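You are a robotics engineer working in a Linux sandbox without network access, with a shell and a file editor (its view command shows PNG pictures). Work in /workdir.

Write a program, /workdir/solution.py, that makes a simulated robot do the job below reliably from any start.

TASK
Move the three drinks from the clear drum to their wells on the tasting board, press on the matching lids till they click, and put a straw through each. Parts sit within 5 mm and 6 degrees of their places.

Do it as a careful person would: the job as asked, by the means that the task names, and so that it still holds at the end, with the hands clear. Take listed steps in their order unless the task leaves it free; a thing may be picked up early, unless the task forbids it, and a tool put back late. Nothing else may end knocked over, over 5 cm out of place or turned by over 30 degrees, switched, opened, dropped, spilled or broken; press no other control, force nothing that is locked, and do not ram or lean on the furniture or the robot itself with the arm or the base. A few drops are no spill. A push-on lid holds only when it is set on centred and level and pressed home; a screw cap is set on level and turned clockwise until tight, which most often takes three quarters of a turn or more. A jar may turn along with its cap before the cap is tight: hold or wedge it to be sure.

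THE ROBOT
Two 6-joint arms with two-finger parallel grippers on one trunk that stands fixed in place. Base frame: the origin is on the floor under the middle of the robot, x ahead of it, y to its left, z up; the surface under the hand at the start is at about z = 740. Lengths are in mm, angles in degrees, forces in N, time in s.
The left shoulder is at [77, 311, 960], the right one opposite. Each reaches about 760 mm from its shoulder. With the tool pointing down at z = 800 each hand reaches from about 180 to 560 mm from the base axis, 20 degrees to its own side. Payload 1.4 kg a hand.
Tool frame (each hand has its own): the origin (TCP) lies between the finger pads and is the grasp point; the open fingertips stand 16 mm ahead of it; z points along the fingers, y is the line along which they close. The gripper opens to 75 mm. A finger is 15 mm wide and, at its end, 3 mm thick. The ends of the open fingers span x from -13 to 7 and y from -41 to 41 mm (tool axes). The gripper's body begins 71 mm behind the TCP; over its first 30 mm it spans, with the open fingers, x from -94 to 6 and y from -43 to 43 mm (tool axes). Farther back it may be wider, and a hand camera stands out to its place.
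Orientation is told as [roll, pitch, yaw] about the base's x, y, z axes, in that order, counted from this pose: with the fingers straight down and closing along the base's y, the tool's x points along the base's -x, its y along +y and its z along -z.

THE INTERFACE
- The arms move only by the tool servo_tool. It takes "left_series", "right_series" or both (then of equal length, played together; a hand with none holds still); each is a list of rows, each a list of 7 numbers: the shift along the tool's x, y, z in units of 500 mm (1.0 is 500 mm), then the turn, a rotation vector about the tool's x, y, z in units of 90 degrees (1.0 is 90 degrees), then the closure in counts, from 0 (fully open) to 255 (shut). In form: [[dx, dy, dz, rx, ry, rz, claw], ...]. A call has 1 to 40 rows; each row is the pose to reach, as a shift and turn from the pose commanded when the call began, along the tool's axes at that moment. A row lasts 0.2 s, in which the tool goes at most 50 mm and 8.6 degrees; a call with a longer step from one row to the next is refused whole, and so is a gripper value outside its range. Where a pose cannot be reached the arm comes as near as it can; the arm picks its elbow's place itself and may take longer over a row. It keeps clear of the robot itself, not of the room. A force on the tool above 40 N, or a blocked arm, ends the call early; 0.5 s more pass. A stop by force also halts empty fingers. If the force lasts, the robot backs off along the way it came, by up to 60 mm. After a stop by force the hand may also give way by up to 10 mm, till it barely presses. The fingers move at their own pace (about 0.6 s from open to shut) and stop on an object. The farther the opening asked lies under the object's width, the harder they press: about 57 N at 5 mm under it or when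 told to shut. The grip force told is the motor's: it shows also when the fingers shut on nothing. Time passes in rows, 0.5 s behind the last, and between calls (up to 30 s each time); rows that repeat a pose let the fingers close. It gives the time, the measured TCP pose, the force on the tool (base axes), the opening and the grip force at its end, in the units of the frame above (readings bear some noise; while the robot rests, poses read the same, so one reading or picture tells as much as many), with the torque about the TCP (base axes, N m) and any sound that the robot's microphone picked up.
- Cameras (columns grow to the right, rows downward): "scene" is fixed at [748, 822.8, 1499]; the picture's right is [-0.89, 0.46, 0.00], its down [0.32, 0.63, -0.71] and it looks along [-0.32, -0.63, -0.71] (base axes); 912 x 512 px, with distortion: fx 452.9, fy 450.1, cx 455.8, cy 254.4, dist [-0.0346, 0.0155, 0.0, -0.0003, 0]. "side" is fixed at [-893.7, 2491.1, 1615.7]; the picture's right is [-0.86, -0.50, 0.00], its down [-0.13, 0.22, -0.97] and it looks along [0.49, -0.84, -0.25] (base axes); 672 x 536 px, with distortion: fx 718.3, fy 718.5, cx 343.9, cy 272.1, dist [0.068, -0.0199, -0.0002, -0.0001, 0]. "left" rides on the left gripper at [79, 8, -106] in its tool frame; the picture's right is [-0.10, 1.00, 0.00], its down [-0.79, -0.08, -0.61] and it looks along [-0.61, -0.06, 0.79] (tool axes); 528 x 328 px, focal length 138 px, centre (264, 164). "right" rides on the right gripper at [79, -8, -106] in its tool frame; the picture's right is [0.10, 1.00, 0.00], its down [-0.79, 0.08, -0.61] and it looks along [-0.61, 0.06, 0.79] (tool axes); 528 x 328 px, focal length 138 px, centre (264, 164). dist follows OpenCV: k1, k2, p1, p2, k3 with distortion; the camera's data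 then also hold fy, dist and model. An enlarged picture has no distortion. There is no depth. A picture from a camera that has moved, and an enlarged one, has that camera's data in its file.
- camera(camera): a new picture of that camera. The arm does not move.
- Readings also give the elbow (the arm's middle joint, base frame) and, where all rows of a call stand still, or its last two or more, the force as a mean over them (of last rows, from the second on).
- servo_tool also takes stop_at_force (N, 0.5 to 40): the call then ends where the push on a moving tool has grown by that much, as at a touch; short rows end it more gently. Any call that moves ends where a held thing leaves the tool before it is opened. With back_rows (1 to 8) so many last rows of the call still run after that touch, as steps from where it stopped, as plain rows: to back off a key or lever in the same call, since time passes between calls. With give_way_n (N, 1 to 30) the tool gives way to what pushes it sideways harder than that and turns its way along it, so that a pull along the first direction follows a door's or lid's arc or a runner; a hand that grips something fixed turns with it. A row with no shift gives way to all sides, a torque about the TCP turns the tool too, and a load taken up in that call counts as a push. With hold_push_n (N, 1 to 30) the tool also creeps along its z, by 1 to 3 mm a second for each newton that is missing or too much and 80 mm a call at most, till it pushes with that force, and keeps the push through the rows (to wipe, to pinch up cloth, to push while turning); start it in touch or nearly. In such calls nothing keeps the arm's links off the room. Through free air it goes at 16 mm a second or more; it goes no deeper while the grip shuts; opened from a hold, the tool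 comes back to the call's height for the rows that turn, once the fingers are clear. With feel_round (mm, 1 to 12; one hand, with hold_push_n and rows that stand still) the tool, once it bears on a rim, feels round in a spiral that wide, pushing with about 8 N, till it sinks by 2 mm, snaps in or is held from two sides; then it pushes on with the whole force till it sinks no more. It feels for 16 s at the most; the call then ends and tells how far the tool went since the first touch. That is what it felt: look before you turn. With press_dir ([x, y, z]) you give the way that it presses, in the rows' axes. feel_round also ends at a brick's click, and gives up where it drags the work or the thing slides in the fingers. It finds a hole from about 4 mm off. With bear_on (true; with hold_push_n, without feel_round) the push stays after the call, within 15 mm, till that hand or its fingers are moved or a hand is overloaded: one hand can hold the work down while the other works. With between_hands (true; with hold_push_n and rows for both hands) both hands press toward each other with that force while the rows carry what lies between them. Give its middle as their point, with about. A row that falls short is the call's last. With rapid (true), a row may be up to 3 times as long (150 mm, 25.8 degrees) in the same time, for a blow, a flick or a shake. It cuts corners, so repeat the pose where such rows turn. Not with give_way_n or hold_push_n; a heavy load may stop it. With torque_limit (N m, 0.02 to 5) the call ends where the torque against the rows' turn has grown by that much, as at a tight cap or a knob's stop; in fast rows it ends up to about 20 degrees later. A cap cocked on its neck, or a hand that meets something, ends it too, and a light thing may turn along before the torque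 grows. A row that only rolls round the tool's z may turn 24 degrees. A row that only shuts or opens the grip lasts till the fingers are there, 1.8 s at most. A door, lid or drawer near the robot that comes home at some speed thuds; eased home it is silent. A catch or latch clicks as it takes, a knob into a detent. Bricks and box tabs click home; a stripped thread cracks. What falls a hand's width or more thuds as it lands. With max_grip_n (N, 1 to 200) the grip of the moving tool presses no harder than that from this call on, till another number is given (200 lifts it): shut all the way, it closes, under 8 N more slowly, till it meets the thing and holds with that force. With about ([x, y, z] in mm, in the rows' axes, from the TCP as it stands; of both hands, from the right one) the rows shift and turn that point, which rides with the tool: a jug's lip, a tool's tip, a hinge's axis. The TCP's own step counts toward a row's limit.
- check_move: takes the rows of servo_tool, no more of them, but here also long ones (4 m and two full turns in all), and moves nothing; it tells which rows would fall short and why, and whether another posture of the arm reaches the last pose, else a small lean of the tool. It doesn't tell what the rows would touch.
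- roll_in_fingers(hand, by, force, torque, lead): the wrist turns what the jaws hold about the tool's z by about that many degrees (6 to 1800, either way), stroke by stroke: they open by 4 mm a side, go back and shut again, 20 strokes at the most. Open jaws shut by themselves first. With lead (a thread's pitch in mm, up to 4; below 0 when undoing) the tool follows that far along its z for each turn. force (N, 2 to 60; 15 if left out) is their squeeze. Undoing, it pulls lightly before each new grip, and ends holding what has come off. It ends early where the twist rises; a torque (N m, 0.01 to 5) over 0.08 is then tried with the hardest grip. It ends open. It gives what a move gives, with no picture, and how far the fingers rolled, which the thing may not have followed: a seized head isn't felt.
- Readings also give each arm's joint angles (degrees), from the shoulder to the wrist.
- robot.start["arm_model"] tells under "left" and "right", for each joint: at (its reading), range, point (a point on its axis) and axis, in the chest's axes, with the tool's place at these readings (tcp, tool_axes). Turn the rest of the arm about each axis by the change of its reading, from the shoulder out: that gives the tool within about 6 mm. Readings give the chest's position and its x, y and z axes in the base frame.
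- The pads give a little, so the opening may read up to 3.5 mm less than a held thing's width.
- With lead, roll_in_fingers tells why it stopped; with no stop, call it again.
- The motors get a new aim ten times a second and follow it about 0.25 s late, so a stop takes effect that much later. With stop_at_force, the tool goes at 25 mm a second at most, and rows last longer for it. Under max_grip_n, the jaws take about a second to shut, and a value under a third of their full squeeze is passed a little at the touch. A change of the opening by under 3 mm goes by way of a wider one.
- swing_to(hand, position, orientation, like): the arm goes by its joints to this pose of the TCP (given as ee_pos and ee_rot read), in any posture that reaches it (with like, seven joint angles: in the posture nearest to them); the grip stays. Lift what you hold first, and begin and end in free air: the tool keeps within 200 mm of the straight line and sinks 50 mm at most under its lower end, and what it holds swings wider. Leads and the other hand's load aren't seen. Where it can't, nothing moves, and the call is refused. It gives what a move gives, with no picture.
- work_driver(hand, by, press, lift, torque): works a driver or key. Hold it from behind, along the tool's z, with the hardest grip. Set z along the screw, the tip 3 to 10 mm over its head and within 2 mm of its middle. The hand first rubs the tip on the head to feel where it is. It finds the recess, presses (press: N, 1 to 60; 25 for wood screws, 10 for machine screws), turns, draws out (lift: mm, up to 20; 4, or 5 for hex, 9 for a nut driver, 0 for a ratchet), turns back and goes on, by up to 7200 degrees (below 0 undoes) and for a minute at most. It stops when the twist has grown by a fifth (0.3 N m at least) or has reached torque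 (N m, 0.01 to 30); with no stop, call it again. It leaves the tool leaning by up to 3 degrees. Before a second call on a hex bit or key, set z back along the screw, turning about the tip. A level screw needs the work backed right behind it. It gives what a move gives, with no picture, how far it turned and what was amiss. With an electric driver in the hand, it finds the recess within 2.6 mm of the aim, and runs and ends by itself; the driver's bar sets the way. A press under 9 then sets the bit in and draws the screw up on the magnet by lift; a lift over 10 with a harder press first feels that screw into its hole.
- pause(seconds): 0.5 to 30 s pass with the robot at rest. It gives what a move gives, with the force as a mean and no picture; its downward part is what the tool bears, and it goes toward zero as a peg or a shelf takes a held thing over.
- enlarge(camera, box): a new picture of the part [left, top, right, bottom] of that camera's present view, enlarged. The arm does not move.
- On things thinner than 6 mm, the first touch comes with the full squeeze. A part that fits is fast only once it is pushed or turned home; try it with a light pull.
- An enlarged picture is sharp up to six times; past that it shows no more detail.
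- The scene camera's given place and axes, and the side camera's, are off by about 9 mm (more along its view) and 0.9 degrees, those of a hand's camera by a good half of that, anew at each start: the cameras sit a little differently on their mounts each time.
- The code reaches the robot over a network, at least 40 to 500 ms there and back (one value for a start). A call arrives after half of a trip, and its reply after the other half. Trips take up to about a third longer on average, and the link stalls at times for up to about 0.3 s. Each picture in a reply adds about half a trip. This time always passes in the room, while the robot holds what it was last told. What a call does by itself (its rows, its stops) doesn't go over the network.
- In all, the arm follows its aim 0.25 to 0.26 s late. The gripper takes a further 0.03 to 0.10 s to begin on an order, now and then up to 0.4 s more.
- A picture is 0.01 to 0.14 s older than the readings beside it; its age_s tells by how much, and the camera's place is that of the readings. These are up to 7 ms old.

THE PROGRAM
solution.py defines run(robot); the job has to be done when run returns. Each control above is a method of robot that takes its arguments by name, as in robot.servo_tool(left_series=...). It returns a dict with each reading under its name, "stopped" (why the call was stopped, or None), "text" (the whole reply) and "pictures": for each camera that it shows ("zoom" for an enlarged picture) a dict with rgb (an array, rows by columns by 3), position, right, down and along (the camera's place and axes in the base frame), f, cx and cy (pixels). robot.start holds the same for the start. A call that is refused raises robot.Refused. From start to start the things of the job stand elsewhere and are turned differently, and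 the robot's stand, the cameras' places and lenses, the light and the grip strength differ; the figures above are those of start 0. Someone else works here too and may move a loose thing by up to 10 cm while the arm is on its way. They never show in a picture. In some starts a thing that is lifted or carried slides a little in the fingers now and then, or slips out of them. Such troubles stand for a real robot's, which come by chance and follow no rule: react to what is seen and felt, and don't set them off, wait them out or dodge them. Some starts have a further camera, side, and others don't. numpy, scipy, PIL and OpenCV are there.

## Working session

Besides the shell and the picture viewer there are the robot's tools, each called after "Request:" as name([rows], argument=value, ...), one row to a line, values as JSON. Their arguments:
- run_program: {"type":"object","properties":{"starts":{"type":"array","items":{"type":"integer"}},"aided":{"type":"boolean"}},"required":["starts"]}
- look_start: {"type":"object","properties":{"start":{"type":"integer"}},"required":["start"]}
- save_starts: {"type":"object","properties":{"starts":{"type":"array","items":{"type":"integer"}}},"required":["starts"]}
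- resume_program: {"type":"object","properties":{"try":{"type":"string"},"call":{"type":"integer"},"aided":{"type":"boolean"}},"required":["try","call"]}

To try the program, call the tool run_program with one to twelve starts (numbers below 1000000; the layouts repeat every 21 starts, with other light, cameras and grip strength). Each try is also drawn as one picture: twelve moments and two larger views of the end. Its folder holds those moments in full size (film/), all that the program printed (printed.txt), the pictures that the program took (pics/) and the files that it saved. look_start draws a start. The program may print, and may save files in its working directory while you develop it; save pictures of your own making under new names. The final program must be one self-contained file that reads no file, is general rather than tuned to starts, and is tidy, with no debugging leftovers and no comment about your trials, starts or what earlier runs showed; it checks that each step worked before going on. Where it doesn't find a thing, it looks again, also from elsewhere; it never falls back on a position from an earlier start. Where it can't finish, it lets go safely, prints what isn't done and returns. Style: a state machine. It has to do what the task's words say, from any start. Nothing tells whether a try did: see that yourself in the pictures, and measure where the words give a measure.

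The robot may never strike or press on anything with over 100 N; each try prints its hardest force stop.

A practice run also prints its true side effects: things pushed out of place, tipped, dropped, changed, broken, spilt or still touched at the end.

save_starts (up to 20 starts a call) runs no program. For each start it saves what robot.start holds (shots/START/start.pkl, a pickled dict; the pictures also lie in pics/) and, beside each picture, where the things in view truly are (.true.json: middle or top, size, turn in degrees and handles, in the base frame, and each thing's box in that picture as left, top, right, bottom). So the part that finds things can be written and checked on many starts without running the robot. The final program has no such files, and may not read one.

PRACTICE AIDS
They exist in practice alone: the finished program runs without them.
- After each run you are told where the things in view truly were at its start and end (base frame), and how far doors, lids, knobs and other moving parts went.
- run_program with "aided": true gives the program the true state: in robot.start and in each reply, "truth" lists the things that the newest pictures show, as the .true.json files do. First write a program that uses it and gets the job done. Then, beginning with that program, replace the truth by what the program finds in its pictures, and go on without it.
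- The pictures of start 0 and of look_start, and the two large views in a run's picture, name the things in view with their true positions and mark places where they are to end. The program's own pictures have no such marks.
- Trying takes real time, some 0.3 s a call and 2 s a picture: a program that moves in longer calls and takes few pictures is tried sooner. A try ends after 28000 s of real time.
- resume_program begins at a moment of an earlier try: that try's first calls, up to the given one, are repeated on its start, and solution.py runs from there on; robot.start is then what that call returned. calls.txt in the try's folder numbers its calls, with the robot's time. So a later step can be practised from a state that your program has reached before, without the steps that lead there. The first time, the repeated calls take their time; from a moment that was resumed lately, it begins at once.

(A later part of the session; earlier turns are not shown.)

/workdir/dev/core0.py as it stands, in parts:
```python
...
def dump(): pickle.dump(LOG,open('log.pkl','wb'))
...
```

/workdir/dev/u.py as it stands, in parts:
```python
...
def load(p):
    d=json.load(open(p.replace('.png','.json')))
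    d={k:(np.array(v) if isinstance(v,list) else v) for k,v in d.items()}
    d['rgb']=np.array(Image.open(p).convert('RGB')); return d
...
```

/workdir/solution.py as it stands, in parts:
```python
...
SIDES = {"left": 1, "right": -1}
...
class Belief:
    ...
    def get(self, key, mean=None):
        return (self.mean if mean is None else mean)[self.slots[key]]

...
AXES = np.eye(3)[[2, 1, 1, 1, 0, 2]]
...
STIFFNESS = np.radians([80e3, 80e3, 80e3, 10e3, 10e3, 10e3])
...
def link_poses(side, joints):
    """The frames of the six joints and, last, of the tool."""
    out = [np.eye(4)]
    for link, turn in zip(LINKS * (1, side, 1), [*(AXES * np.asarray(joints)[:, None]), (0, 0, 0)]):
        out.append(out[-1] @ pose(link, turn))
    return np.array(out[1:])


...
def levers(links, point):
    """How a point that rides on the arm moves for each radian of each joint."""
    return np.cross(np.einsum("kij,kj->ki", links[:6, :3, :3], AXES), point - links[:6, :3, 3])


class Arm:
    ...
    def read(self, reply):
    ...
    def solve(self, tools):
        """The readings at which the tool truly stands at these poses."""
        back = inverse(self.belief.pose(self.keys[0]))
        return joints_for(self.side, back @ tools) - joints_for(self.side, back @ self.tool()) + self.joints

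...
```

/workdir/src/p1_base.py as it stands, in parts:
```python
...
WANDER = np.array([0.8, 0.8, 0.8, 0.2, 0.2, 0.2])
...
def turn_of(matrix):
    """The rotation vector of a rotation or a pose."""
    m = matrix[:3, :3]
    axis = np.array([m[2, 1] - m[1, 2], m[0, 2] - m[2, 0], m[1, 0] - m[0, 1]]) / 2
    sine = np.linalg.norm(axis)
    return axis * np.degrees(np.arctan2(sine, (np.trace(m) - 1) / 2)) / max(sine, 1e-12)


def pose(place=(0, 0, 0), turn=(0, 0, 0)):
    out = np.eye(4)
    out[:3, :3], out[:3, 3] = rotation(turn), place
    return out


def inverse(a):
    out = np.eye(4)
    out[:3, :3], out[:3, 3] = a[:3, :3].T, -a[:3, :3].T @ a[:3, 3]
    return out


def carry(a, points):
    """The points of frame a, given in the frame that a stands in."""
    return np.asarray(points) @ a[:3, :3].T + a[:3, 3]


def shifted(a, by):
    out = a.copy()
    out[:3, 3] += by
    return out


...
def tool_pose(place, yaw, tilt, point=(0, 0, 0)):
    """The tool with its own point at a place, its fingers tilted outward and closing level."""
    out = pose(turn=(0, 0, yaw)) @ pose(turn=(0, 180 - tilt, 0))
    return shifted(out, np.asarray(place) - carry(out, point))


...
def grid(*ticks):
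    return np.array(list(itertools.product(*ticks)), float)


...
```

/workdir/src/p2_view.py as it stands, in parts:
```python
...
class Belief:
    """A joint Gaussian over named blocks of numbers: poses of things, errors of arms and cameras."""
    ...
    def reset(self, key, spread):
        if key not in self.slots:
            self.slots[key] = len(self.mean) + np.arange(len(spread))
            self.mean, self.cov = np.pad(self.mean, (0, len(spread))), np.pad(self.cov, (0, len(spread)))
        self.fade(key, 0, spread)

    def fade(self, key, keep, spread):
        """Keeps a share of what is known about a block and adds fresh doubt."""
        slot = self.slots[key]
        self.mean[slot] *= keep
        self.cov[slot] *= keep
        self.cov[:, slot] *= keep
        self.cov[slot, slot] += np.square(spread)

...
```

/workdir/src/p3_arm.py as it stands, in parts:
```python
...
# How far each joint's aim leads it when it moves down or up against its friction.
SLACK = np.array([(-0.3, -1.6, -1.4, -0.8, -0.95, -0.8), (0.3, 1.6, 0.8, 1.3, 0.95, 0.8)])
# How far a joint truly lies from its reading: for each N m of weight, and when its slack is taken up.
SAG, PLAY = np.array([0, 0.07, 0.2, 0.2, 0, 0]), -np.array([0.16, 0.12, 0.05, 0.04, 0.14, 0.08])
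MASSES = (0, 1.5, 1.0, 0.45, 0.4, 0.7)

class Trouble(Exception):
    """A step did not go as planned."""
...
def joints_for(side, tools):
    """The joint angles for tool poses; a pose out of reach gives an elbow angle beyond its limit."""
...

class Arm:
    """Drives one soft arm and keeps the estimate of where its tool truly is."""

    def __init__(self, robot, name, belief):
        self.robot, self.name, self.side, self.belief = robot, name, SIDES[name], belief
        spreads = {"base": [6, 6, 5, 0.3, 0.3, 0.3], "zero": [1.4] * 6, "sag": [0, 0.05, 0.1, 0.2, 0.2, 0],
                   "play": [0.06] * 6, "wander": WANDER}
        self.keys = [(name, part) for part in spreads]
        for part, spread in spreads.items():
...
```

```bash
cd /workdir && cat > dev/b1.py <<'E'
import pickle,glob
exec(open('/workdir/solution.py').read())
np.set_printoptions(precision=2,suppress=True,linewidth=190)
A=[]
for f in glob.glob('/workdir/runs/010_*/log.pkl'): A+=[d for d in pickle.load(open(f,'rb')) if d['tag'] not in('swing','park')]
for d in A:
    n=d['arm'];r=d['r'];Lk=link_poses(SIDES[n],d['q']);d['F']=np.r_[r.get(n+'_mean force',r[n+'_wrist_force']),r[n+'_moment']]
    ax=np.einsum("kij,kj->ki", Lk[:6, :3, :3], AXES);d['JT']=np.c_[levers(Lk,Lk[-1][:3,3])/1000,ax];d['tau']=(d['aim']-d['q'])*STIFFNESS/1000
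def model(d,lam,sc):
    J=d['JT']*[1,1,1,sc,sc,sc];return -np.linalg.solve(J.T@J+lam**2*np.eye(6),J.T@d['tau'])*[1,1,1,sc,sc,sc]
for lam in(0,.01,.02,.05,.1):
    for sc in (1,.1,.01):
        E=np.array([d['F']-model(d,lam,sc) for d in A]);print(lam,sc,E.std(0),np.diff(E,axis=0).std(0))
print(np.std([d['F'] for d in A],0))
for d in A[22:44]: print(d['tag'].ljust(4),d['r']['t'],d['aim']-d['aim0'],d['q']-d['q0'],d['e'],d['F'][:3],model(d,0.01,.01)[:3])
E
python3 dev/b1.py
```

```text
0 1 [8.15 4.77 3.67 2.   3.22 0.23] [9.84 5.74 4.04 2.43 3.96 0.27]
0 0.1 [8.15 4.77 3.67 2.   3.22 0.23] [9.84 5.74 4.04 2.43 3.96 0.27]
0 0.01 [8.15 4.77 3.67 2.   3.22 0.23] [9.84 5.74 4.04 2.43 3.96 0.27]
0.01 1 [8.05 4.71 3.61 1.98 3.19 0.22] [9.71 5.67 3.96 2.41 3.92 0.26]
0.01 0.1 [7.48 4.39 3.24 1.85 2.99 0.21] [9.   5.26 3.5  2.25 3.67 0.24]
0.01 0.01 [1.72 1.17 3.76 0.25 0.44 0.03] [2.04 1.32 4.78 0.3  0.54 0.04]
0.02 1 [7.76 4.54 3.44 1.92 3.1  0.22] [9.34 5.45 3.75 2.34 3.81 0.26]
0.02 0.1 [6.   3.55 2.42 1.52 2.47 0.17] [7.14 4.21 2.5  1.84 3.02 0.2 ]
0.02 0.01 [2.   1.21 4.38 0.07 0.12 0.04] [2.46 1.42 5.56 0.09 0.16 0.05]
0.05 1 [6.11 3.6  2.53 1.61 2.6  0.19] [7.29 4.27 2.65 1.94 3.18 0.22]
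0.05 0.1 [2.43 1.59 2.47 0.67 1.13 0.07] [2.78 1.8  3.09 0.81 1.38 0.08]
0.05 0.01 [2.21 1.28 4.51 0.07 0.08 0.06] [2.76 1.53 5.72 0.08 0.09 0.07]
0.1 1 [3.1  1.89 1.58 1.02 1.66 0.13] [3.58 2.16 1.84 1.22 2.02 0.14]
0.1 0.1 [1.82 1.1  3.5  0.21 0.37 0.03] [2.27 1.32 4.48 0.25 0.45 0.04]
0.1 0.01 [2.42 1.36 4.27 0.07 0.08 0.06] [3.07 1.67 5.43 0.08 0.1  0.07]
[5.23 3.08 2.29 0.07 0.08 0.06]
far  44.0 [-15.37  11.45 -13.47 -11.73   1.46   6.56] [-15.23   8.24 -13.09  -9.61   1.11   5.  ] [-1.72  1.41 -1.2 ] [-6.47  3.65 -2.67] [-5.93  4.1   1.53]
d30  46.2 [ 0.2  -4.16 10.2  -7.68  0.35  0.  ] [ 0.02 -0.82  8.07 -7.64  0.17  0.1 ] [ 0.08 -0.19 -0.6 ] [ 8.13 -5.84  2.76] [ 5.67 -4.66 -2.84]
d15  47.9 [ 0.09 -0.25  3.68 -3.51  0.18 -1.68] [-0.   -0.03  3.21 -3.17  0.03 -0.19] [ 0.18 -0.59  0.5 ] [ 7.96 -5.43  2.13] [ 7.32 -5.78 -2.97]
d8   49.5 [ 0.09 -0.19  2.24 -2.14  0.15  1.71] [ 0.02 -0.3   2.7  -2.5   0.08  0.21] [-0.52  0.01 -1.3 ] [ 7.4  -5.42  2.1 ] [ 5.81 -5.32 -3.59]
d4   51.0 [ 0.07  3.6   0.4  -0.53  0.07 -1.59] [ 0.17  0.31  0.37 -0.54  0.45 -0.11] [-0.12 -0.29 -1.1 ] [-0.33 -0.65  2.97] [-0.36 -0.28  4.81]
d3   52.4 [-0.35 -3.43  0.64 -0.65 -1.93  0.  ] [-0.04 -0.21  0.29 -0.31 -0.33 -0.14] [0.28 0.11 2.2 ] [ 6.81 -4.41  1.47] [ 7.33 -4.72 -2.93]
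d3   53.8 [-0.07  3.35  0.96 -1.    0.    1.5 ] [-0.09  0.15  1.74 -1.69 -0.04  0.2 ] [-0.62  0.21 -3.6 ] [ 1.09 -0.61  2.16] [-1.08  0.79  4.23]
d2   55.2 [ 0.    0.   -2.12  2.03  0.    0.  ] [-0.    0.12 -0.76  0.14  0.04 -0.02] [ 1.58 -1.49  1.3 ] [-7.06  4.82 -2.65] [-3.93  2.77  1.95]
d2   56.7 [ 0.    0.    2.14 -2.2   0.    0.  ] [-0.16  0.09  0.46 -0.05 -0.06 -0.04] [-0.62 -1.29  0.3 ] [ 0.79 -0.69  2.4 ] [-0.15 -0.43  4.09]
d0   58.1 [ 0.31 -3.14  0.32 -0.27  0.    0.  ] [ 0.2  -0.23  0.28 -0.25  0.02 -0.01] [0.18 0.01 0.8 ] [ 6.33 -4.38  1.18] [ 5.58 -4.83 -3.48]
d0   59.5 [0.  3.2 0.  0.  0.  0. ] [ 0.04  0.11  0.47 -0.49 -0.09  0.04] [ 0.38  0.61 -2.1 ] [ 1.26 -1.28  2.98] [-1.65  0.39  3.99]
d0   61.0 [ 0.    0.   -1.68  2.15  1.56  0.  ] [ 0.06  0.11 -0.2   0.23  0.35  0.15] [ 0.08  0.31 -2.  ] [-5.71  3.2  -1.4 ] [-4.67  2.8   1.66]
s0   62.4 [-0.57  0.42 -0.93  0.49 -1.7  -1.74] [-0.28  0.34 -0.96  0.6  -0.26 -0.45] [ 0.08  0.74 -0.1 ] [-6.84  5.81 -2.82] [-4.19  3.72  1.9 ]
s1   63.9 [-0.12  0.    0.   -2.42 -0.08  0.  ] [-0.05  0.05 -0.09 -0.06 -0.01 -0.05] [0.38 0.04 0.  ] [-5.63  4.54 -1.23] [-4.38  4.07  2.34]
s2   65.3 [-0.07 -3.09  1.95  0.   -0.07  1.44] [-0.02 -0.24  0.16 -0.12 -0.06  0.07] [0.38 0.14 1.1 ] [ 6.36 -3.67  0.86] [ 5.95 -3.39 -3.09]
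s0   66.7 [ 0.59  3.34 -2.35  2.46  0.    0.13] [ 0.17  0.31 -0.19  0.17 -0.2   0.07] [-0.04  1.52 -0.4 ] [-7.09  4.91 -2.13] [-5.82  3.43  1.92]
s1   68.2 [-0.5   0.13 -0.27  0.06  1.56  0.  ] [-0.16  0.17 -0.35  0.1   0.32  0.03] [-0.44 -0.88  0.  ] [-7.26  5.06 -2.25] [-4.96  4.09  1.88]
s2   69.6 [ 0.42  0.    2.15  0.   -1.53  0.  ] [ 0.13  0.03  0.13  0.12 -0.28  0.13] [-0.24  1.32 -1.  ] [-1.57  0.53  1.13] [-0.09 -0.41  4.11]
s0   71.0 [ 0.07 -3.47  0.63 -2.66  1.48  0.  ] [ 0.04 -0.28  0.56 -0.55  0.3  -0.07] [ 0.38 -0.92 -1.3 ] [ 6.94 -5.38  1.61] [ 5.82 -4.65 -3.76]
s1   72.5 [ 0.   -0.24  0.07  2.38 -1.25  0.16] [ 0.09 -0.27  0.07  0.08 -0.2  -0.02] [0.68 0.38 0.3 ] [ 7.5  -5.32  0.85] [ 6.5  -4.9  -4.11]
s2   73.9 [0.   0.   0.   0.08 1.18 0.08] [-0.05 -0.05  0.16  0.01  0.14  0.14] [-0.32  0.18 -0.1 ] [ 6.08 -4.69  0.69] [ 5.93 -4.64 -4.17]
up   75.9 [  0.     3.87 -16.78  14.1    0.     0.  ] [  0.     0.41 -14.59  13.78   0.     0.18] [ 0.38 -0.12  1.4 ] [-7.03  4.78 -3.66] [-6.3   4.    1.15]
```

```bash
cd /workdir && cat > dev/b2.py <<'E'
import pickle,glob
exec(open('/workdir/solution.py').read())
np.set_printoptions(precision=2,suppress=True,linewidth=190)
A=[]
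for f in sorted(glob.glob('/workdir/runs/010_*/log.pkl')): A+=[d for d in pickle.load(open(f,'rb')) if d['tag'] not in('swing','park')]
E=np.array([np.array(d['r'][d['arm']+'_joint angles'])[[1,3,4]]-d['q'][1:4] for d in A]);print(E.mean(0),E.std(0))
for k in (2,5,10,15,19):
  print()
  for d in A[22*k:22*k+12]: print(d['tag'].ljust(4),(d['aim']-d['aim0'])[1:4],(d['q']-d['q0'])[1:4],(d['aim']-d['q'])[1:4],d['q'][1:4],d['r'][d['arm']+'_mean force'])
E
python3 dev/b2.py
```

```text
[-0. -0.  0.] [0.05 0.07 0.06]

far  [  2.51  -1.09 -18.27] [  2.88  -1.72 -14.83] [ 1.23 -0.74 -1.98] [34.98 60.5  50.51] [-8.64, 4.35, -3.36]
d30  [-4.15 10.21 -7.97] [-0.5   7.93 -8.32] [-2.42  1.53 -1.63] [34.48 68.43 42.19] [8.44, -5.93, 2.51]
d15  [-0.45  3.87 -3.02] [-0.8   4.59 -3.15] [-2.07  0.81 -1.51] [33.68 73.02 39.04] [7.04, -4.62, 1.37]
d8   [ 3.77  0.91 -1.62] [ 0.09  0.99 -1.83] [ 1.61  0.73 -1.29] [33.77 74.01 37.21] [0.53, -0.75, 3.04]
d4   [ 0.46  0.7  -0.65] [ 0.56  0.54 -0.69] [ 1.51  0.9  -1.25] [34.34 74.55 36.52] [0.13, -1.15, 3.19]
d3   [ 0.    0.74 -0.6 ] [ 0.17  1.02 -0.56] [ 1.35  0.62 -1.29] [34.5  75.56 35.96] [0.76, -0.48, 2.89]
d3   [-3.53  0.28 -0.68] [-0.22  0.15 -0.25] [-1.97  0.74 -1.72] [34.29 75.71 35.71] [4.59, -2.98, 0.02]
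d2   [ 3.64  0.49 -0.85] [ 0.23  0.05 -1.12] [ 1.44  1.19 -1.46] [34.52 75.77 34.59] [0.81, -0.05, 3.07]
d2   [ 0.    0.8  -0.16] [0.28 0.25 0.02] [ 1.16  1.73 -1.64] [34.8  76.02 34.61] [0.24, -0.31, 2.87]
d0   [-3.42  0.55 -0.18] [-0.31  1.7  -0.81] [-1.96  0.59 -1.  ] [34.49 77.72 33.8 ] [8.58, -4.34, 1.42]
d0   [ 0.   -2.48  3.1 ] [ 0.05 -0.91  1.08] [-2.01 -0.98  1.02] [34.54 76.8  34.88] [-0.86, 0.34, -3.74]
d0   [ 0.   -0.23 -2.46] [-0.01 -0.63 -0.19] [-2.   -0.59 -1.25] [34.53 76.18 34.68] [-0.51, 0.3, -2.74]

far  [ 13.08 -16.11  -9.71] [  9.82 -15.55  -7.03] [ 1.62 -1.4  -1.54] [32.84 59.52 69.58] [-7.6, -5.08, -3.49]
d30  [-4.08 10.24 -8.01] [-0.59  8.45 -8.6 ] [-1.87  0.4  -0.95] [32.25 67.96 60.98] [8.72, 5.17, 2.85]
d15  [-0.34  3.35 -2.91] [-0.1   2.99 -2.58] [-2.1   0.76 -1.28] [32.15 70.95 58.4 ] [8.22, 5.06, 2.45]
d8   [-0.22  2.16 -2.14] [-0.05  1.49 -1.67] [-2.27  1.42 -1.75] [32.1  72.45 56.73] [8.47, 5.0, 2.34]
d4   [-0.14  1.53 -1.36] [-0.1  1.4 -1.2] [-2.3   1.55 -1.92] [32.   73.84 55.53] [8.26, 5.09, 1.88]
d3   [ 0.    0.76 -0.83] [-0.31  1.15 -1.18] [-1.99  1.17 -1.57] [31.68 74.99 54.36] [7.96, 4.79, 1.89]
d3   [ 3.96  0.23 -0.31] [ 0.31  0.92 -0.8 ] [ 1.66  0.48 -1.09] [31.99 75.91 53.56] [-0.03, -0.28, 2.74]
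d2   [ 0.08 -2.16  0.  ] [ 0.06  0.07 -0.37] [ 1.68 -1.75 -0.72] [32.05 75.98 53.19] [-5.82, -4.2, -0.96]
d2   [0. 0. 0.] [ 0.12 -0.18  0.09] [ 1.56 -1.56 -0.81] [32.17 75.8  53.29] [-6.98, -5.04, -1.68]
d0   [-3.93  2.28 -0.39] [-0.31  0.17 -0.06] [-2.06  0.54 -1.14] [31.86 75.97 53.22] [7.54, 4.45, 1.14]
d0   [3.98 0.   0.  ] [ 0.47 -0.04 -0.46] [ 1.45  0.58 -0.68] [32.33 75.93 52.76] [0.16, 0.33, 3.0]
d0   [-3.74  0.06  2.23] [-0.18 -0.09  0.2 ] [-2.1   0.74  1.35] [32.14 75.83 52.97] [6.22, 3.17, 0.43]

far  [  2.56  -1.4  -18.34] [  2.28  -0.91 -15.8 ] [ 2.06 -2.7  -0.6 ] [34.33 61.62 49.18] [-9.56, 4.3, -3.57]
d30  [-4.5  10.69 -6.64] [-0.53  7.61 -6.39] [-1.91  0.38 -0.85] [33.8  69.23 42.79] [8.69, -5.43, 2.58]
d15  [ 4.2   3.08 -3.62] [ 0.82  2.8  -3.32] [ 1.47  0.66 -1.16] [34.62 72.03 39.48] [0.14, -0.89, 2.46]
d8   [-3.85  1.9  -2.05] [-0.2   1.21 -1.33] [-2.18  1.35 -1.88] [34.43 73.24 38.14] [8.45, -4.45, 1.69]
d4   [-0.19  1.47 -1.58] [-0.36  2.2  -2.34] [-2.02  0.62 -1.12] [34.07 75.44 35.81] [8.47, -4.57, 1.42]
d3   [ 3.72 -3.38  3.17] [ 0.02 -0.99  0.54] [ 1.68 -1.78  1.51] [34.09 74.46 36.34] [-7.01, 4.05, -2.4]
d3   [ 0.29  3.78 -3.7 ] [ 0.27  1.24 -0.8 ] [ 1.7   0.76 -1.39] [34.36 75.7  35.54] [0.38, -0.11, 2.99]
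d2   [ 0.08  0.51 -0.69] [ 0.13  0.79 -1.03] [ 1.65  0.47 -1.05] [34.49 76.49 34.51] [0.57, -0.57, 3.18]
d2   [ 0.    0.08 -0.08] [-0.03  0.12 -0.1 ] [ 1.69  0.43 -1.03] [34.46 76.61 34.42] [0.37, -0.37, 2.87]
d0   [0. 0. 0.] [ 0.12 -0.07  0.08] [ 1.57  0.5  -1.11] [34.58 76.54 34.5 ] [-0.85, 0.37, 2.63]
d0   [-3.66  0.    0.02] [-0.14 -0.17  0.1 ] [-1.95  0.67 -1.19] [34.44 76.37 34.6 ] [7.23, -3.65, 0.48]
d0   [ 3.67 -0.05 -0.16] [ 0.54  0.2  -0.14] [ 1.18  0.42 -1.22] [34.98 76.57 34.46] [-3.25, 2.13, 0.98]

far  [-23.42  30.86   0.39] [-23.85  29.01   0.35] [-1.58  1.34  0.64] [10.27 92.78 47.77] [5.29, 3.27, 2.09]
d30  [ 3.4   6.34 -8.5 ] [ 0.82  6.72 -6.93] [ 1.    0.96 -0.93] [11.09 99.5  40.84] [1.08, -0.79, 2.85]
d15  [ 0.43  2.51 -3.15] [ 0.45  2.41 -2.97] [ 0.98  1.06 -1.11] [ 11.54 101.91  37.87] [0.97, -0.44, 2.85]
d8   [ 0.3   1.56 -1.96] [ 0.38  1.33 -1.62] [ 0.9   1.29 -1.45] [ 11.92 103.24  36.26] [0.13, 0.42, 2.98]
d4   [ 0.1   0.94 -1.23] [ 0.07  1.15 -1.58] [ 0.93  1.08 -1.11] [ 11.99 104.39  34.68] [0.45, 0.27, 2.63]
d3   [ 0.17  0.31 -0.32] [ 0.1   0.12 -0.23] [ 1.    1.28 -1.2 ] [ 12.09 104.51  34.45] [0.53, -0.44, 2.58]
d3   [ 0.22  0.71 -0.76] [ 0.51  0.45 -0.29] [ 0.71  1.54 -1.67] [ 12.6  104.96  34.17] [-0.17, 0.04, 2.65]
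d2   [-2.48  0.6  -0.92] [-0.19  0.69 -1.16] [-1.58  1.46 -1.43] [ 12.42 105.64  33.01] [4.97, 3.5, 1.14]
d2   [ 2.4   0.25 -0.2 ] [ 0.15  0.38 -0.5 ] [ 0.67  1.33 -1.13] [ 12.56 106.03  32.51] [0.64, 0.43, 2.86]
d0   [ 0.   -1.97  2.06] [ 0.03 -0.09  0.12] [ 0.64 -0.55  0.81] [ 12.59 105.93  32.63] [-3.42, -2.83, -1.2]
d0   [-2.29  0.    0.17] [-0.15 -0.    0.13] [-1.5  -0.55  0.85] [ 12.45 105.93  32.76] [0.62, 0.61, -2.59]
d0   [2.26 0.   0.  ] [ 0.06  0.03 -0.01] [ 0.69 -0.58  0.86] [ 12.51 105.96  32.75] [-2.94, -2.2, -1.01]

far  [-23.76  31.57  -3.91] [-24.52  29.72  -1.56] [-1.18  0.59 -1.2 ] [ 9.56 93.11 46.56] [5.28, -3.51, 3.36]
d30  [ 4.04  6.55 -6.33] [ 1.6   6.42 -6.12] [ 1.26  0.72 -1.41] [11.16 99.53 40.44] [-0.56, -0.11, 2.51]
d15  [ 0.    3.02 -3.56] [ 0.03  2.81 -3.5 ] [ 1.23  0.93 -1.47] [ 11.19 102.34  36.94] [0.05, 0.33, 3.02]
d8   [ 0.33  1.66 -1.84] [ 0.23  1.91 -2.01] [ 1.33  0.68 -1.3 ] [ 11.41 104.25  34.93] [-0.04, -0.04, 3.03]
d4   [ 0.25  0.46 -0.72] [ 0.18  0.46 -0.84] [ 1.41  0.68 -1.18] [ 11.59 104.71  34.09] [0.07, 0.03, 3.39]
d3   [ 0.22  0.52 -0.55] [ 0.16  0.7  -0.74] [ 1.47  0.51 -0.98] [ 11.75 105.4   33.35] [-0.21, 0.2, 3.03]
d3   [ 0.22  0.34 -0.47] [ 0.27  0.31 -0.62] [ 1.42  0.53 -0.84] [ 12.02 105.72  32.73] [0.47, 0.54, 2.9]
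d2   [ 0.    0.36 -0.3 ] [ 0.33  0.03 -0.02] [ 1.09  0.87 -1.11] [ 12.35 105.74  32.7 ] [-0.1, -0.22, 3.13]
d2   [-2.43  0.67 -0.72] [-0.14  1.15 -0.71] [-1.21  0.39 -1.13] [ 12.21 106.9   32.  ] [4.55, -3.7, 1.16]
d0   [ 0.   -2.13  0.  ] [-0.05 -0.31 -0.16] [-1.16 -1.42 -0.96] [ 12.16 106.58  31.84] [-0.14, 0.13, -2.78]
d0   [ 0.   -0.17  2.27] [ 0.02 -0.33  0.11] [-1.18 -1.26  1.19] [ 12.18 106.25  31.95] [-1.58, 0.66, -3.22]
d0   [0.   1.82 0.  ] [-0.07  0.11 -0.02] [-1.1   0.45  1.21] [ 12.11 106.36  31.93] [2.8, -3.06, -0.51]
```

```bash
cd /workdir && python3 - <<'E'
s=open('src/p3_arm.py').read()
a=s.index('class Arm:')
s=s[:a]+'''def drag_of(joints):
    """How the joints' friction grows with the weight that they bear."""
    return np.array([1, np.clip(0.62 + 0.014 * joints[1], 0.4, 1.4), 1, 1, 1, 1])


class Arm:
    """Drives one soft arm and keeps the estimate of where its tool truly is."""

    def __init__(self, robot, name, belief):
        self.robot, self.name, self.side, self.belief = robot, name, SIDES[name], belief
        spreads = {"base": [6, 6, 5, 0.3, 0.3, 0.3], "zero": [1.4] * 6, "sag": [0, 0.05, 0.1, 0.2, 0.2, 0],
                   "wander": WANDER}
        self.keys = [(name, part) for part in spreads]
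        for part, spread in spreads.items():
            belief.reset((name, part), spread)
        self.joints = np.zeros(6)
        self.read(robot.start)
        self.aim, self.slack = self.joints.copy(), SLACK.copy()
        self.claw = 0.0
        self.held = None
        self.clicked = False

    def read(self, reply):
        roll, pitch, yaw = reply[self.name + "_ee_rot"]
        told = pose(reply[self.name + "_ee_pos"], (0, 0, yaw))
        for turn in ((0, pitch, 0), (roll, 0, 0), (0, 180, 0)):
            told = told @ pose(turn=turn)
        joints = joints_for(self.side, told)
        keep = np.exp(-0.02 - np.linalg.norm(joints - self.joints) / 25)
        self.belief.fade((self.name, "wander"), keep, WANDER * np.sqrt(1 - keep ** 2))
        self.joints, self.links = joints, link_poses(self.side, joints)
        middles = (self.links[:-1, :3, 3] + self.links[1:, :3, 3]) / 2
        self.load = -0.00981 * sum(mass * levers(self.links, middles[k])[:, 2] * (np.arange(6) <= k)
                                   for k, mass in enumerate(MASSES))
        self.opening = reply[self.name + "_grip_width"]
        self.reply = reply

    def stance(self):
        """A function that gives, from the belief's mean, the true pose of the tool as it stands now."""
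        joints, load = self.joints, self.load
        base, zero, sag, wander = self.keys

        def tool(mean=None):
            true = joints + self.belief.get(zero, mean) + (SAG + self.belief.get(sag, mean)) * load
            return self.belief.pose(base, mean) @ link_poses(self.side, true)[-1] @ self.belief.pose(wander, mean)
        return tool

    def tool(self):
        return self.stance()()

    def solve(self, tools):
        """The readings at which the tool truly stands at these poses."""
        back = inverse(self.belief.pose(self.keys[0]))
        return joints_for(self.side, back @ tools) - joints_for(self.side, back @ self.tool()) + self.joints

    def send(self, aims, **options):
        """Plays joint aims as rows, halving the steps that are too long for a row."""
        rows, waiting = [(self.aim, link_poses(self.side, self.aim)[-1])], list(aims)
        while waiting:
            tool = link_poses(self.side, waiting[0])[-1]
            step = inverse(rows[-1][1]) @ tool
            if np.linalg.norm(step[:3, 3]) > 49 or np.linalg.norm(turn_of(step)) > 8.4:
                waiting.insert(0, (waiting[0] + rows[-1][0]) / 2)
            else:
                rows.append((waiting.pop(0), tool))
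        for first in range(0, len(rows) - 1, 40):
            batch = rows[first + 1:first + 41]
            steps = [inverse(rows[first][1]) @ tool for _, tool in batch]
            series = [np.r_[step[:3, 3] / 500, turn_of(step) / 90, self.claw].tolist() for step in steps]
            self.read(self.robot.servo_tool(**{self.name + "_series": series}, **options))
            self.aim = batch[-1][0]
            self.clicked |= "click" in self.reply["text"]
            if self.reply["stopped"]:
                raise Trouble(f"the {self.name} arm stopped: {self.reply['stopped']}")

    def follow(self, path):
        """Takes the joints along a path of readings, leading each by its slack, and lets them rest unstrained."""
        aims, last, way, travel = [], self.joints, np.zeros(6), np.zeros(6)
        middle, half = self.slack.mean(0), (self.slack[1] - self.slack[0]) / 2
        for joints in path:
            step = np.where(abs(joints - last) > 0.05, joints - last, 0)
            travel = np.where(step * way < 0, 0, travel) + abs(step)
            way = np.where(step != 0, np.sign(step), way)
            if not aims:
                aims.append(last + middle + way * half * drag_of(last))
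            last = last + step
            aims.append(last + middle + way * half * drag_of(last))
        self.send([*aims, aims[-1], aims[-1], last + middle])
        short = (last - self.joints) / drag_of(last)
        short *= np.where(short * way > 0.6 * travel, 1.0, 0.5)
        self.slack = np.clip(self.slack + short * [way < 0, way > 0], SLACK - 1.2, SLACK + 1.2)

    def nudge(self, tool, point, rise=1.0):
        """A short move of a point of the tool. Each joint sticks a little, so only those worth it move."""
        axes = np.einsum("kij,kj->ki", self.links[:6, :3, :3], AXES)
        effect = np.radians(np.c_[levers(self.links, carry(self.links[-1], point)) * (1, 1, rise), axes * (45, 45, 10)])
        wanted = (self.solve(tool) - self.joints) @ effect
        best = None
        for used in grid(*[(0, 1)] * 6):
            step = np.linalg.lstsq(effect.T * used, wanted, rcond=None)[0]
            cost = np.sum((step @ effect - wanted) ** 2) + np.sum((effect.T * used * (STICKING + 0.03 * abs(step))) ** 2)
            if used.any() and (best is None or cost < best[0]):
                best = cost, step
        count = int(np.ceil(abs(best[1]).max() / 1.5))
        self.follow([self.joints + best[1] * (k + 1) / count for k in range(count)])
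'''
s=s.replace('''SLACK = np.array([(-0.3, -1.6, -1.4, -0.8, -0.95, -0.8), (0.3, 1.6, 0.8, 1.3, 0.95, 0.8)])
# How far a joint truly lies from its reading: for each N m of weight, and when its slack is taken up.
SAG, PLAY = np.array([0, 0.07, 0.2, 0.2, 0, 0]), -np.array([0.16, 0.12, 0.05, 0.04, 0.14, 0.08])
''','''SLACK = np.array([(-0.4, -1.8, -1.25, -1.3, -1.0, -0.8), (0.4, 1.55, 0.9, 1.15, 1.0, 0.8)])
STICKING = np.array([0.08, 0.12, 0.4, 0.18, 0.1, 0.1])
# How far a joint truly lies from its reading for each N m of weight on it.
SAG = np.array([0, 0.07, 0.2, 0.2, 0, 0])
''')
open('src/p3_arm.py','w').write(s)
E
cat > dev/x1.py <<'E'

import pickle
def run(robot):
    B=Belief();L=[];rng=np.random.default_rng(1)
    arms=[Arm(robot,n,B) for n in SIDES]
    def go(a,T,tag,pace=4,fine=False):
        q=a.solve(T);n=int(np.ceil(abs(q-a.joints).max()/pace));q0=a.joints;aim0=a.aim
        of=a.follow;W=[]
        def f(p): W.append(p[-1]);of(p)
        a.follow=f
        if fine:a.nudge(T,(0,0,0))
        else:a.follow([q0+(q-q0)*k/n for k in range(1,n+1)])
        del a.follow
        L.append(dict(arm=a.name,tag=tag,q0=q0,aim0=aim0,want=W[0],q=a.joints,aim=a.aim,slack=a.slack,e=a.tool()[:3,3]-T[:3,3],o=turn_of(a.tool()@inverse(T)),r={k:v for k,v in a.reply.items() if k!='pictures'}))
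    park=lambda a:go(a,tool_pose((260,420*a.side,1050),0,20),'park')
    for a in arms: park(a)
    for a in arms:
        for r,az,t in((350,-20,5),(450,-35,20),(520,-30,35),(400,-40,30)):
            az*=a.side;p=np.array([60+r*np.cos(np.radians(az)),300*a.side+r*np.sin(np.radians(az)),990.])
            T=tool_pose(p,az+rng.uniform(-25,25),t);go(a,T,'far')
            for dz in(45,0,0,8,4,4):
                T=shifted(T,[0,0,-dz]);go(a,T,f'd{dz}',pace=2,fine=dz<20)
            for k in range(3):
                T=shifted(T,[*rng.uniform(-3,3,2),0])
                for i in range(3):go(a,T,f's{i}',fine=True)
            go(a,shifted(T,[0,0,60]),'up')
        park(a)
    pickle.dump(L,open('log.pkl','wb'))
E
cat src/p1_base.py src/p2_view.py src/p3_arm.py dev/x1.py > solution.py
cat > dev/b3.py <<'E'
import pickle,glob,sys,numpy as np
np.set_printoptions(precision=2,suppress=True,linewidth=190)
A=[]
for f in sorted(glob.glob(f'runs/{sys.argv[1]}_*/log.pkl')): A+=pickle.load(open(f,'rb'))
for tag in('far','d45','d0','d8','d4','s0','s1','s2','up'):
    D=[d for d in A if d['tag']==tag];e=np.array([d['e'] for d in D]);h=np.hypot(e[:,0],e[:,1])
    u=np.array([abs(d['want']-d['q0'])>.05 for d in D]);E=np.array([d['q']-d['want'] for d in D])
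    print(tag,len(D),'h',np.percentile(h,[50,90,100]),'z',np.percentile(abs(e[:,2]),[50,90,100]),'o',np.percentile([np.hypot(*d['o'][:2]) for d in D],90).round(2),np.sqrt((E**2*u).sum(0)/(u.sum(0)+1e-9)),u.mean(0))
for d in A[19:36]: print(d['tag'].ljust(4),d['want']-d['q0'],d['q']-d['want'],d['e'],d['r'][d['arm']+'_wrist_force'])
E
```

```text
(no output)
```

Request:
run_program(starts=[2,13])

```text
start 2: the program ran to its end; ended at 291 s after 140 calls; force stops 0; side effects: none; picture: runs/011_start2/film.png
truly, at the start (base frame, mm): tasting board middle [542.0, 135.0, 755.0], turned 104.0 degrees; cola taster cup middle [475.0, 428.0, 797.0], turned 50.0 degrees; black steel straw middle [530.0, -85.0, 816.0], turned -90.0 degrees; orange taster cup middle [394.0, 291.0, 783.0], turned -65.0 degrees; black steel straw middle [530.0, -130.0, 816.0], turned -90.0 degrees; lime taster cup middle [345.0, 414.0, 783.0], turned 47.0 degrees; black steel straw middle [530.0, -175.0, 816.0], turned -90.0 degrees; red taster lid middle [419.0, -86.0, 750.0], turned -109.0 degrees; orange taster lid middle [388.0, 57.0, 750.0], turned 138.0 degrees; green taster lid middle [530.0, -258.0, 750.0], turned 140.0 degrees
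truly, at the end (base frame, mm): tasting board middle [542.0, 135.0, 755.0], turned 104.0 degrees; cola taster cup middle [475.0, 428.0, 797.0], turned 50.0 degrees; black steel straw middle [530.0, -85.0, 816.0], turned -90.0 degrees; orange taster cup middle [394.0, 291.0, 783.0], turned -65.0 degrees; black steel straw middle [530.0, -130.0, 816.0], turned -90.0 degrees; lime taster cup middle [345.0, 414.0, 783.0], turned 47.0 degrees; black steel straw middle [530.0, -175.0, 816.0], turned -90.0 degrees; red taster lid middle [419.0, -86.0, 750.0], turned -109.0 degrees; orange taster lid middle [388.0, 57.0, 750.0], turned 138.0 degrees; green taster lid middle [530.0, -258.0, 750.0], turned 140.0 degrees

start 13: the program ran to its end; ended at 265 s after 140 calls; force stops 0; side effects: none; picture: runs/011_start13/film.png
truly, at the start (base frame, mm): tasting board middle [560.0, 191.0, 755.0], turned -12.0 degrees; cola taster cup middle [369.0, 225.0, 783.0], turned 88.0 degrees; black steel straw middle [530.0, -135.0, 816.0], turned -90.0 degrees; orange taster cup middle [471.0, 469.0, 797.0], turned -90.0 degrees; black steel straw middle [530.0, -180.0, 816.0], turned -90.0 degrees; lime taster cup middle [356.0, 448.0, 783.0], turned -158.0 degrees; black steel straw middle [530.0, -225.0, 816.0], turned -90.0 degrees; red taster lid middle [565.0, -16.0, 750.0], turned -98.0 degrees; orange taster lid middle [450.0, -296.0, 750.0], turned -62.0 degrees; green taster lid middle [454.0, 24.0, 750.0], turned -111.0 degrees
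truly, at the end (base frame, mm): tasting board middle [560.0, 191.0, 755.0], turned -12.0 degrees; cola taster cup middle [369.0, 225.0, 783.0], turned 88.0 degrees; black steel straw middle [530.0, -135.0, 816.0], turned -90.0 degrees; orange taster cup middle [471.0, 469.0, 797.0], turned -90.0 degrees; black steel straw middle [530.0, -180.0, 816.0], turned -90.0 degrees; lime taster cup middle [356.0, 448.0, 783.0], turned -158.0 degrees; black steel straw middle [530.0, -225.0, 816.0], turned -90.0 degrees; red taster lid middle [565.0, -16.0, 750.0], turned -98.0 degrees; orange taster lid middle [450.0, -296.0, 750.0], turned -62.0 degrees; green taster lid middle [454.0, 24.0, 750.0], turned -111.0 degrees
```

```bash
cd /workdir && python3 dev/b3.py 011
```

```text
far 16 h [1.47 4.21 5.25] z [2.29 5.08 7.16] o 0.93 [0.14 0.3  0.46 0.4  0.17 0.2 ] [1. 1. 1. 1. 1. 1.]
d45 16 h [1.2  2.1  2.84] z [2.17 3.58 4.24] o 0.62 [0.1  0.4  0.41 0.3  0.11 0.14] [0.44 1.   1.   1.   0.88 0.69]
d0 32 h [0.49 1.71 2.25] z [0.95 2.65 3.67] o 0.48 [0.   0.28 0.   0.34 0.17 0.18] [0.   0.69 0.   0.34 0.25 0.81]
d8 16 h [0.49 1.24 2.48] z [0.97 2.56 5.6 ] o 1.54 [0.   0.29 0.   0.2  0.18 0.16] [0.   1.   0.   0.38 0.31 0.75]
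d4 32 h [0.61 1.45 2.52] z [1.06 2.47 3.21] o 2.35 [0.05 0.2  0.   0.25 0.15 0.13] [0.03 1.   0.   0.19 0.31 0.91]
s0 48 h [0.85 1.73 2.19] z [0.63 1.8  3.98] o 2.46 [0.12 0.2  0.   0.24 0.2  0.15] [0.1  0.29 0.   0.62 0.44 0.81]
s1 48 h [0.6  1.29 2.4 ] z [0.46 1.25 2.2 ] o 2.4 [0.   0.21 0.   0.27 0.17 0.14] [0.   0.23 0.   0.27 0.29 0.85]
s2 48 h [0.58 1.03 1.7 ] z [0.43 1.27 1.92] o 2.35 [0.07 0.15 0.   0.28 0.19 0.16] [0.04 0.15 0.   0.15 0.21 0.88]
up 16 h [0.83 1.95 4.46] z [3.75 5.7  9.67] o 0.94 [0.17 0.5  0.41 0.31 0.23 0.15] [0.69 1.   1.   1.   0.88 1.  ]
far  [-14.85   8.48 -11.9  -11.32   1.68   5.  ] [-0.14 -0.09  0.6   0.11  0.28 -0.01] [-3.63  0.15 -3.53] [-2.8, 3.2, -2.7]
d45  [  0.14  -1.19  11.46 -11.13  -0.28   0.01] [-0.    0.32 -0.13  0.44 -0.06 -0.17] [-1.25  0.89 -2.19] [2.0, -1.9, -0.2]
d0   [ 0.   -0.26  0.   -0.35  0.    0.  ] [ 0.04  0.25 -0.08 -0.06  0.05  0.03] [ 0.55 -0.12 -1.48] [0.6, -1.1, 0.1]
d0   [ 0.   -0.19  0.    0.    0.   -0.27] [-0.02 -0.04  0.08 -0.05 -0.03  0.15] [ 0.37 -0.23 -0.08] [2.4, -2.0, 1.8]
d8   [0.   1.03 0.   0.   0.   0.  ] [ 0.02  0.3  -0.06  0.04  0.05  0.15] [ 0.21  0.08 -1.81] [0.0, -0.8, 0.0]
d4   [ 0.    0.26  0.    0.    0.   -0.13] [-0.   -0.29  0.1  -0.07 -0.04  0.04] [0.11 0.18 2.  ] [5.0, -3.3, 3.0]
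d4   [ 0.    0.78  0.   -0.23  0.   -0.19] [-0.03 -0.22 -0.13 -0.31 -0.04  0.06] [ 2.04 -1.47  2.72] [-0.6, 0.7, -0.8]
s0   [0.   0.33 0.   0.   1.07 1.39] [ 0.04  0.26 -0.02  0.02 -0.07  0.07] [ 0.77  0.31 -1.65] [0.4, -0.6, -0.2]
s1   [ 0.   -0.25  0.    0.    0.   -0.7 ] [-0.   -0.12  0.19 -0.14 -0.02  0.03] [ 0.4  -0.01  0.24] [4.2, -3.2, 1.1]
s2   [ 0.    0.    0.    0.    0.   -0.05] [ 0.01 -0.01  0.05 -0.03  0.    0.06] [0.39 0.09 0.14] [3.5, -2.8, 1.8]
s0   [ 0.    0.    0.   -0.25  0.    1.05] [-0.01  0.08 -0.1   0.28 -0.02 -0.03] [-0.43  0.27  0.03] [2.5, -2.0, 1.0]
s1   [ 0.    0.    0.   -0.19  0.    0.  ] [-0.05 -0.02 -0.03 -0.47 -0.04 -0.07] [ 1.77 -1.62  0.71] [2.2, -1.7, 0.5]
s2   [0.   0.   0.   0.51 0.   0.39] [ 0.   -0.01  0.06 -0.05  0.06 -0.09] [ 0.07 -0.33  0.2 ] [0.5, -0.6, 0.7]
s0   [ 0.    0.    0.    0.36 -0.64 -1.05] [-0.05 -0.01  0.01 -0.21  0.09 -0.11] [ 0.7  -1.36  0.13] [0.8, 0.0, 1.1]
s1   [0.   0.   0.   0.22 0.   0.83] [-0.02  0.05 -0.07  0.3  -0.01 -0.17] [-0.59  0.04 -0.19] [1.3, -0.8, 0.4]
s2   [ 0.    0.    0.   -0.23  0.    0.28] [ 0.04  0.05 -0.08  0.26 -0.02 -0.06] [-0.09  0.33 -0.19] [-1.7, 0.4, -1.3]
up   [ -0.01  -0.84 -12.15  11.08  -0.34  -1.47] [ 0.11 -0.68  0.54 -0.39 -0.03 -0.1 ] [0.05 1.05 2.91] [-0.5, -0.3, 0.9]
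```

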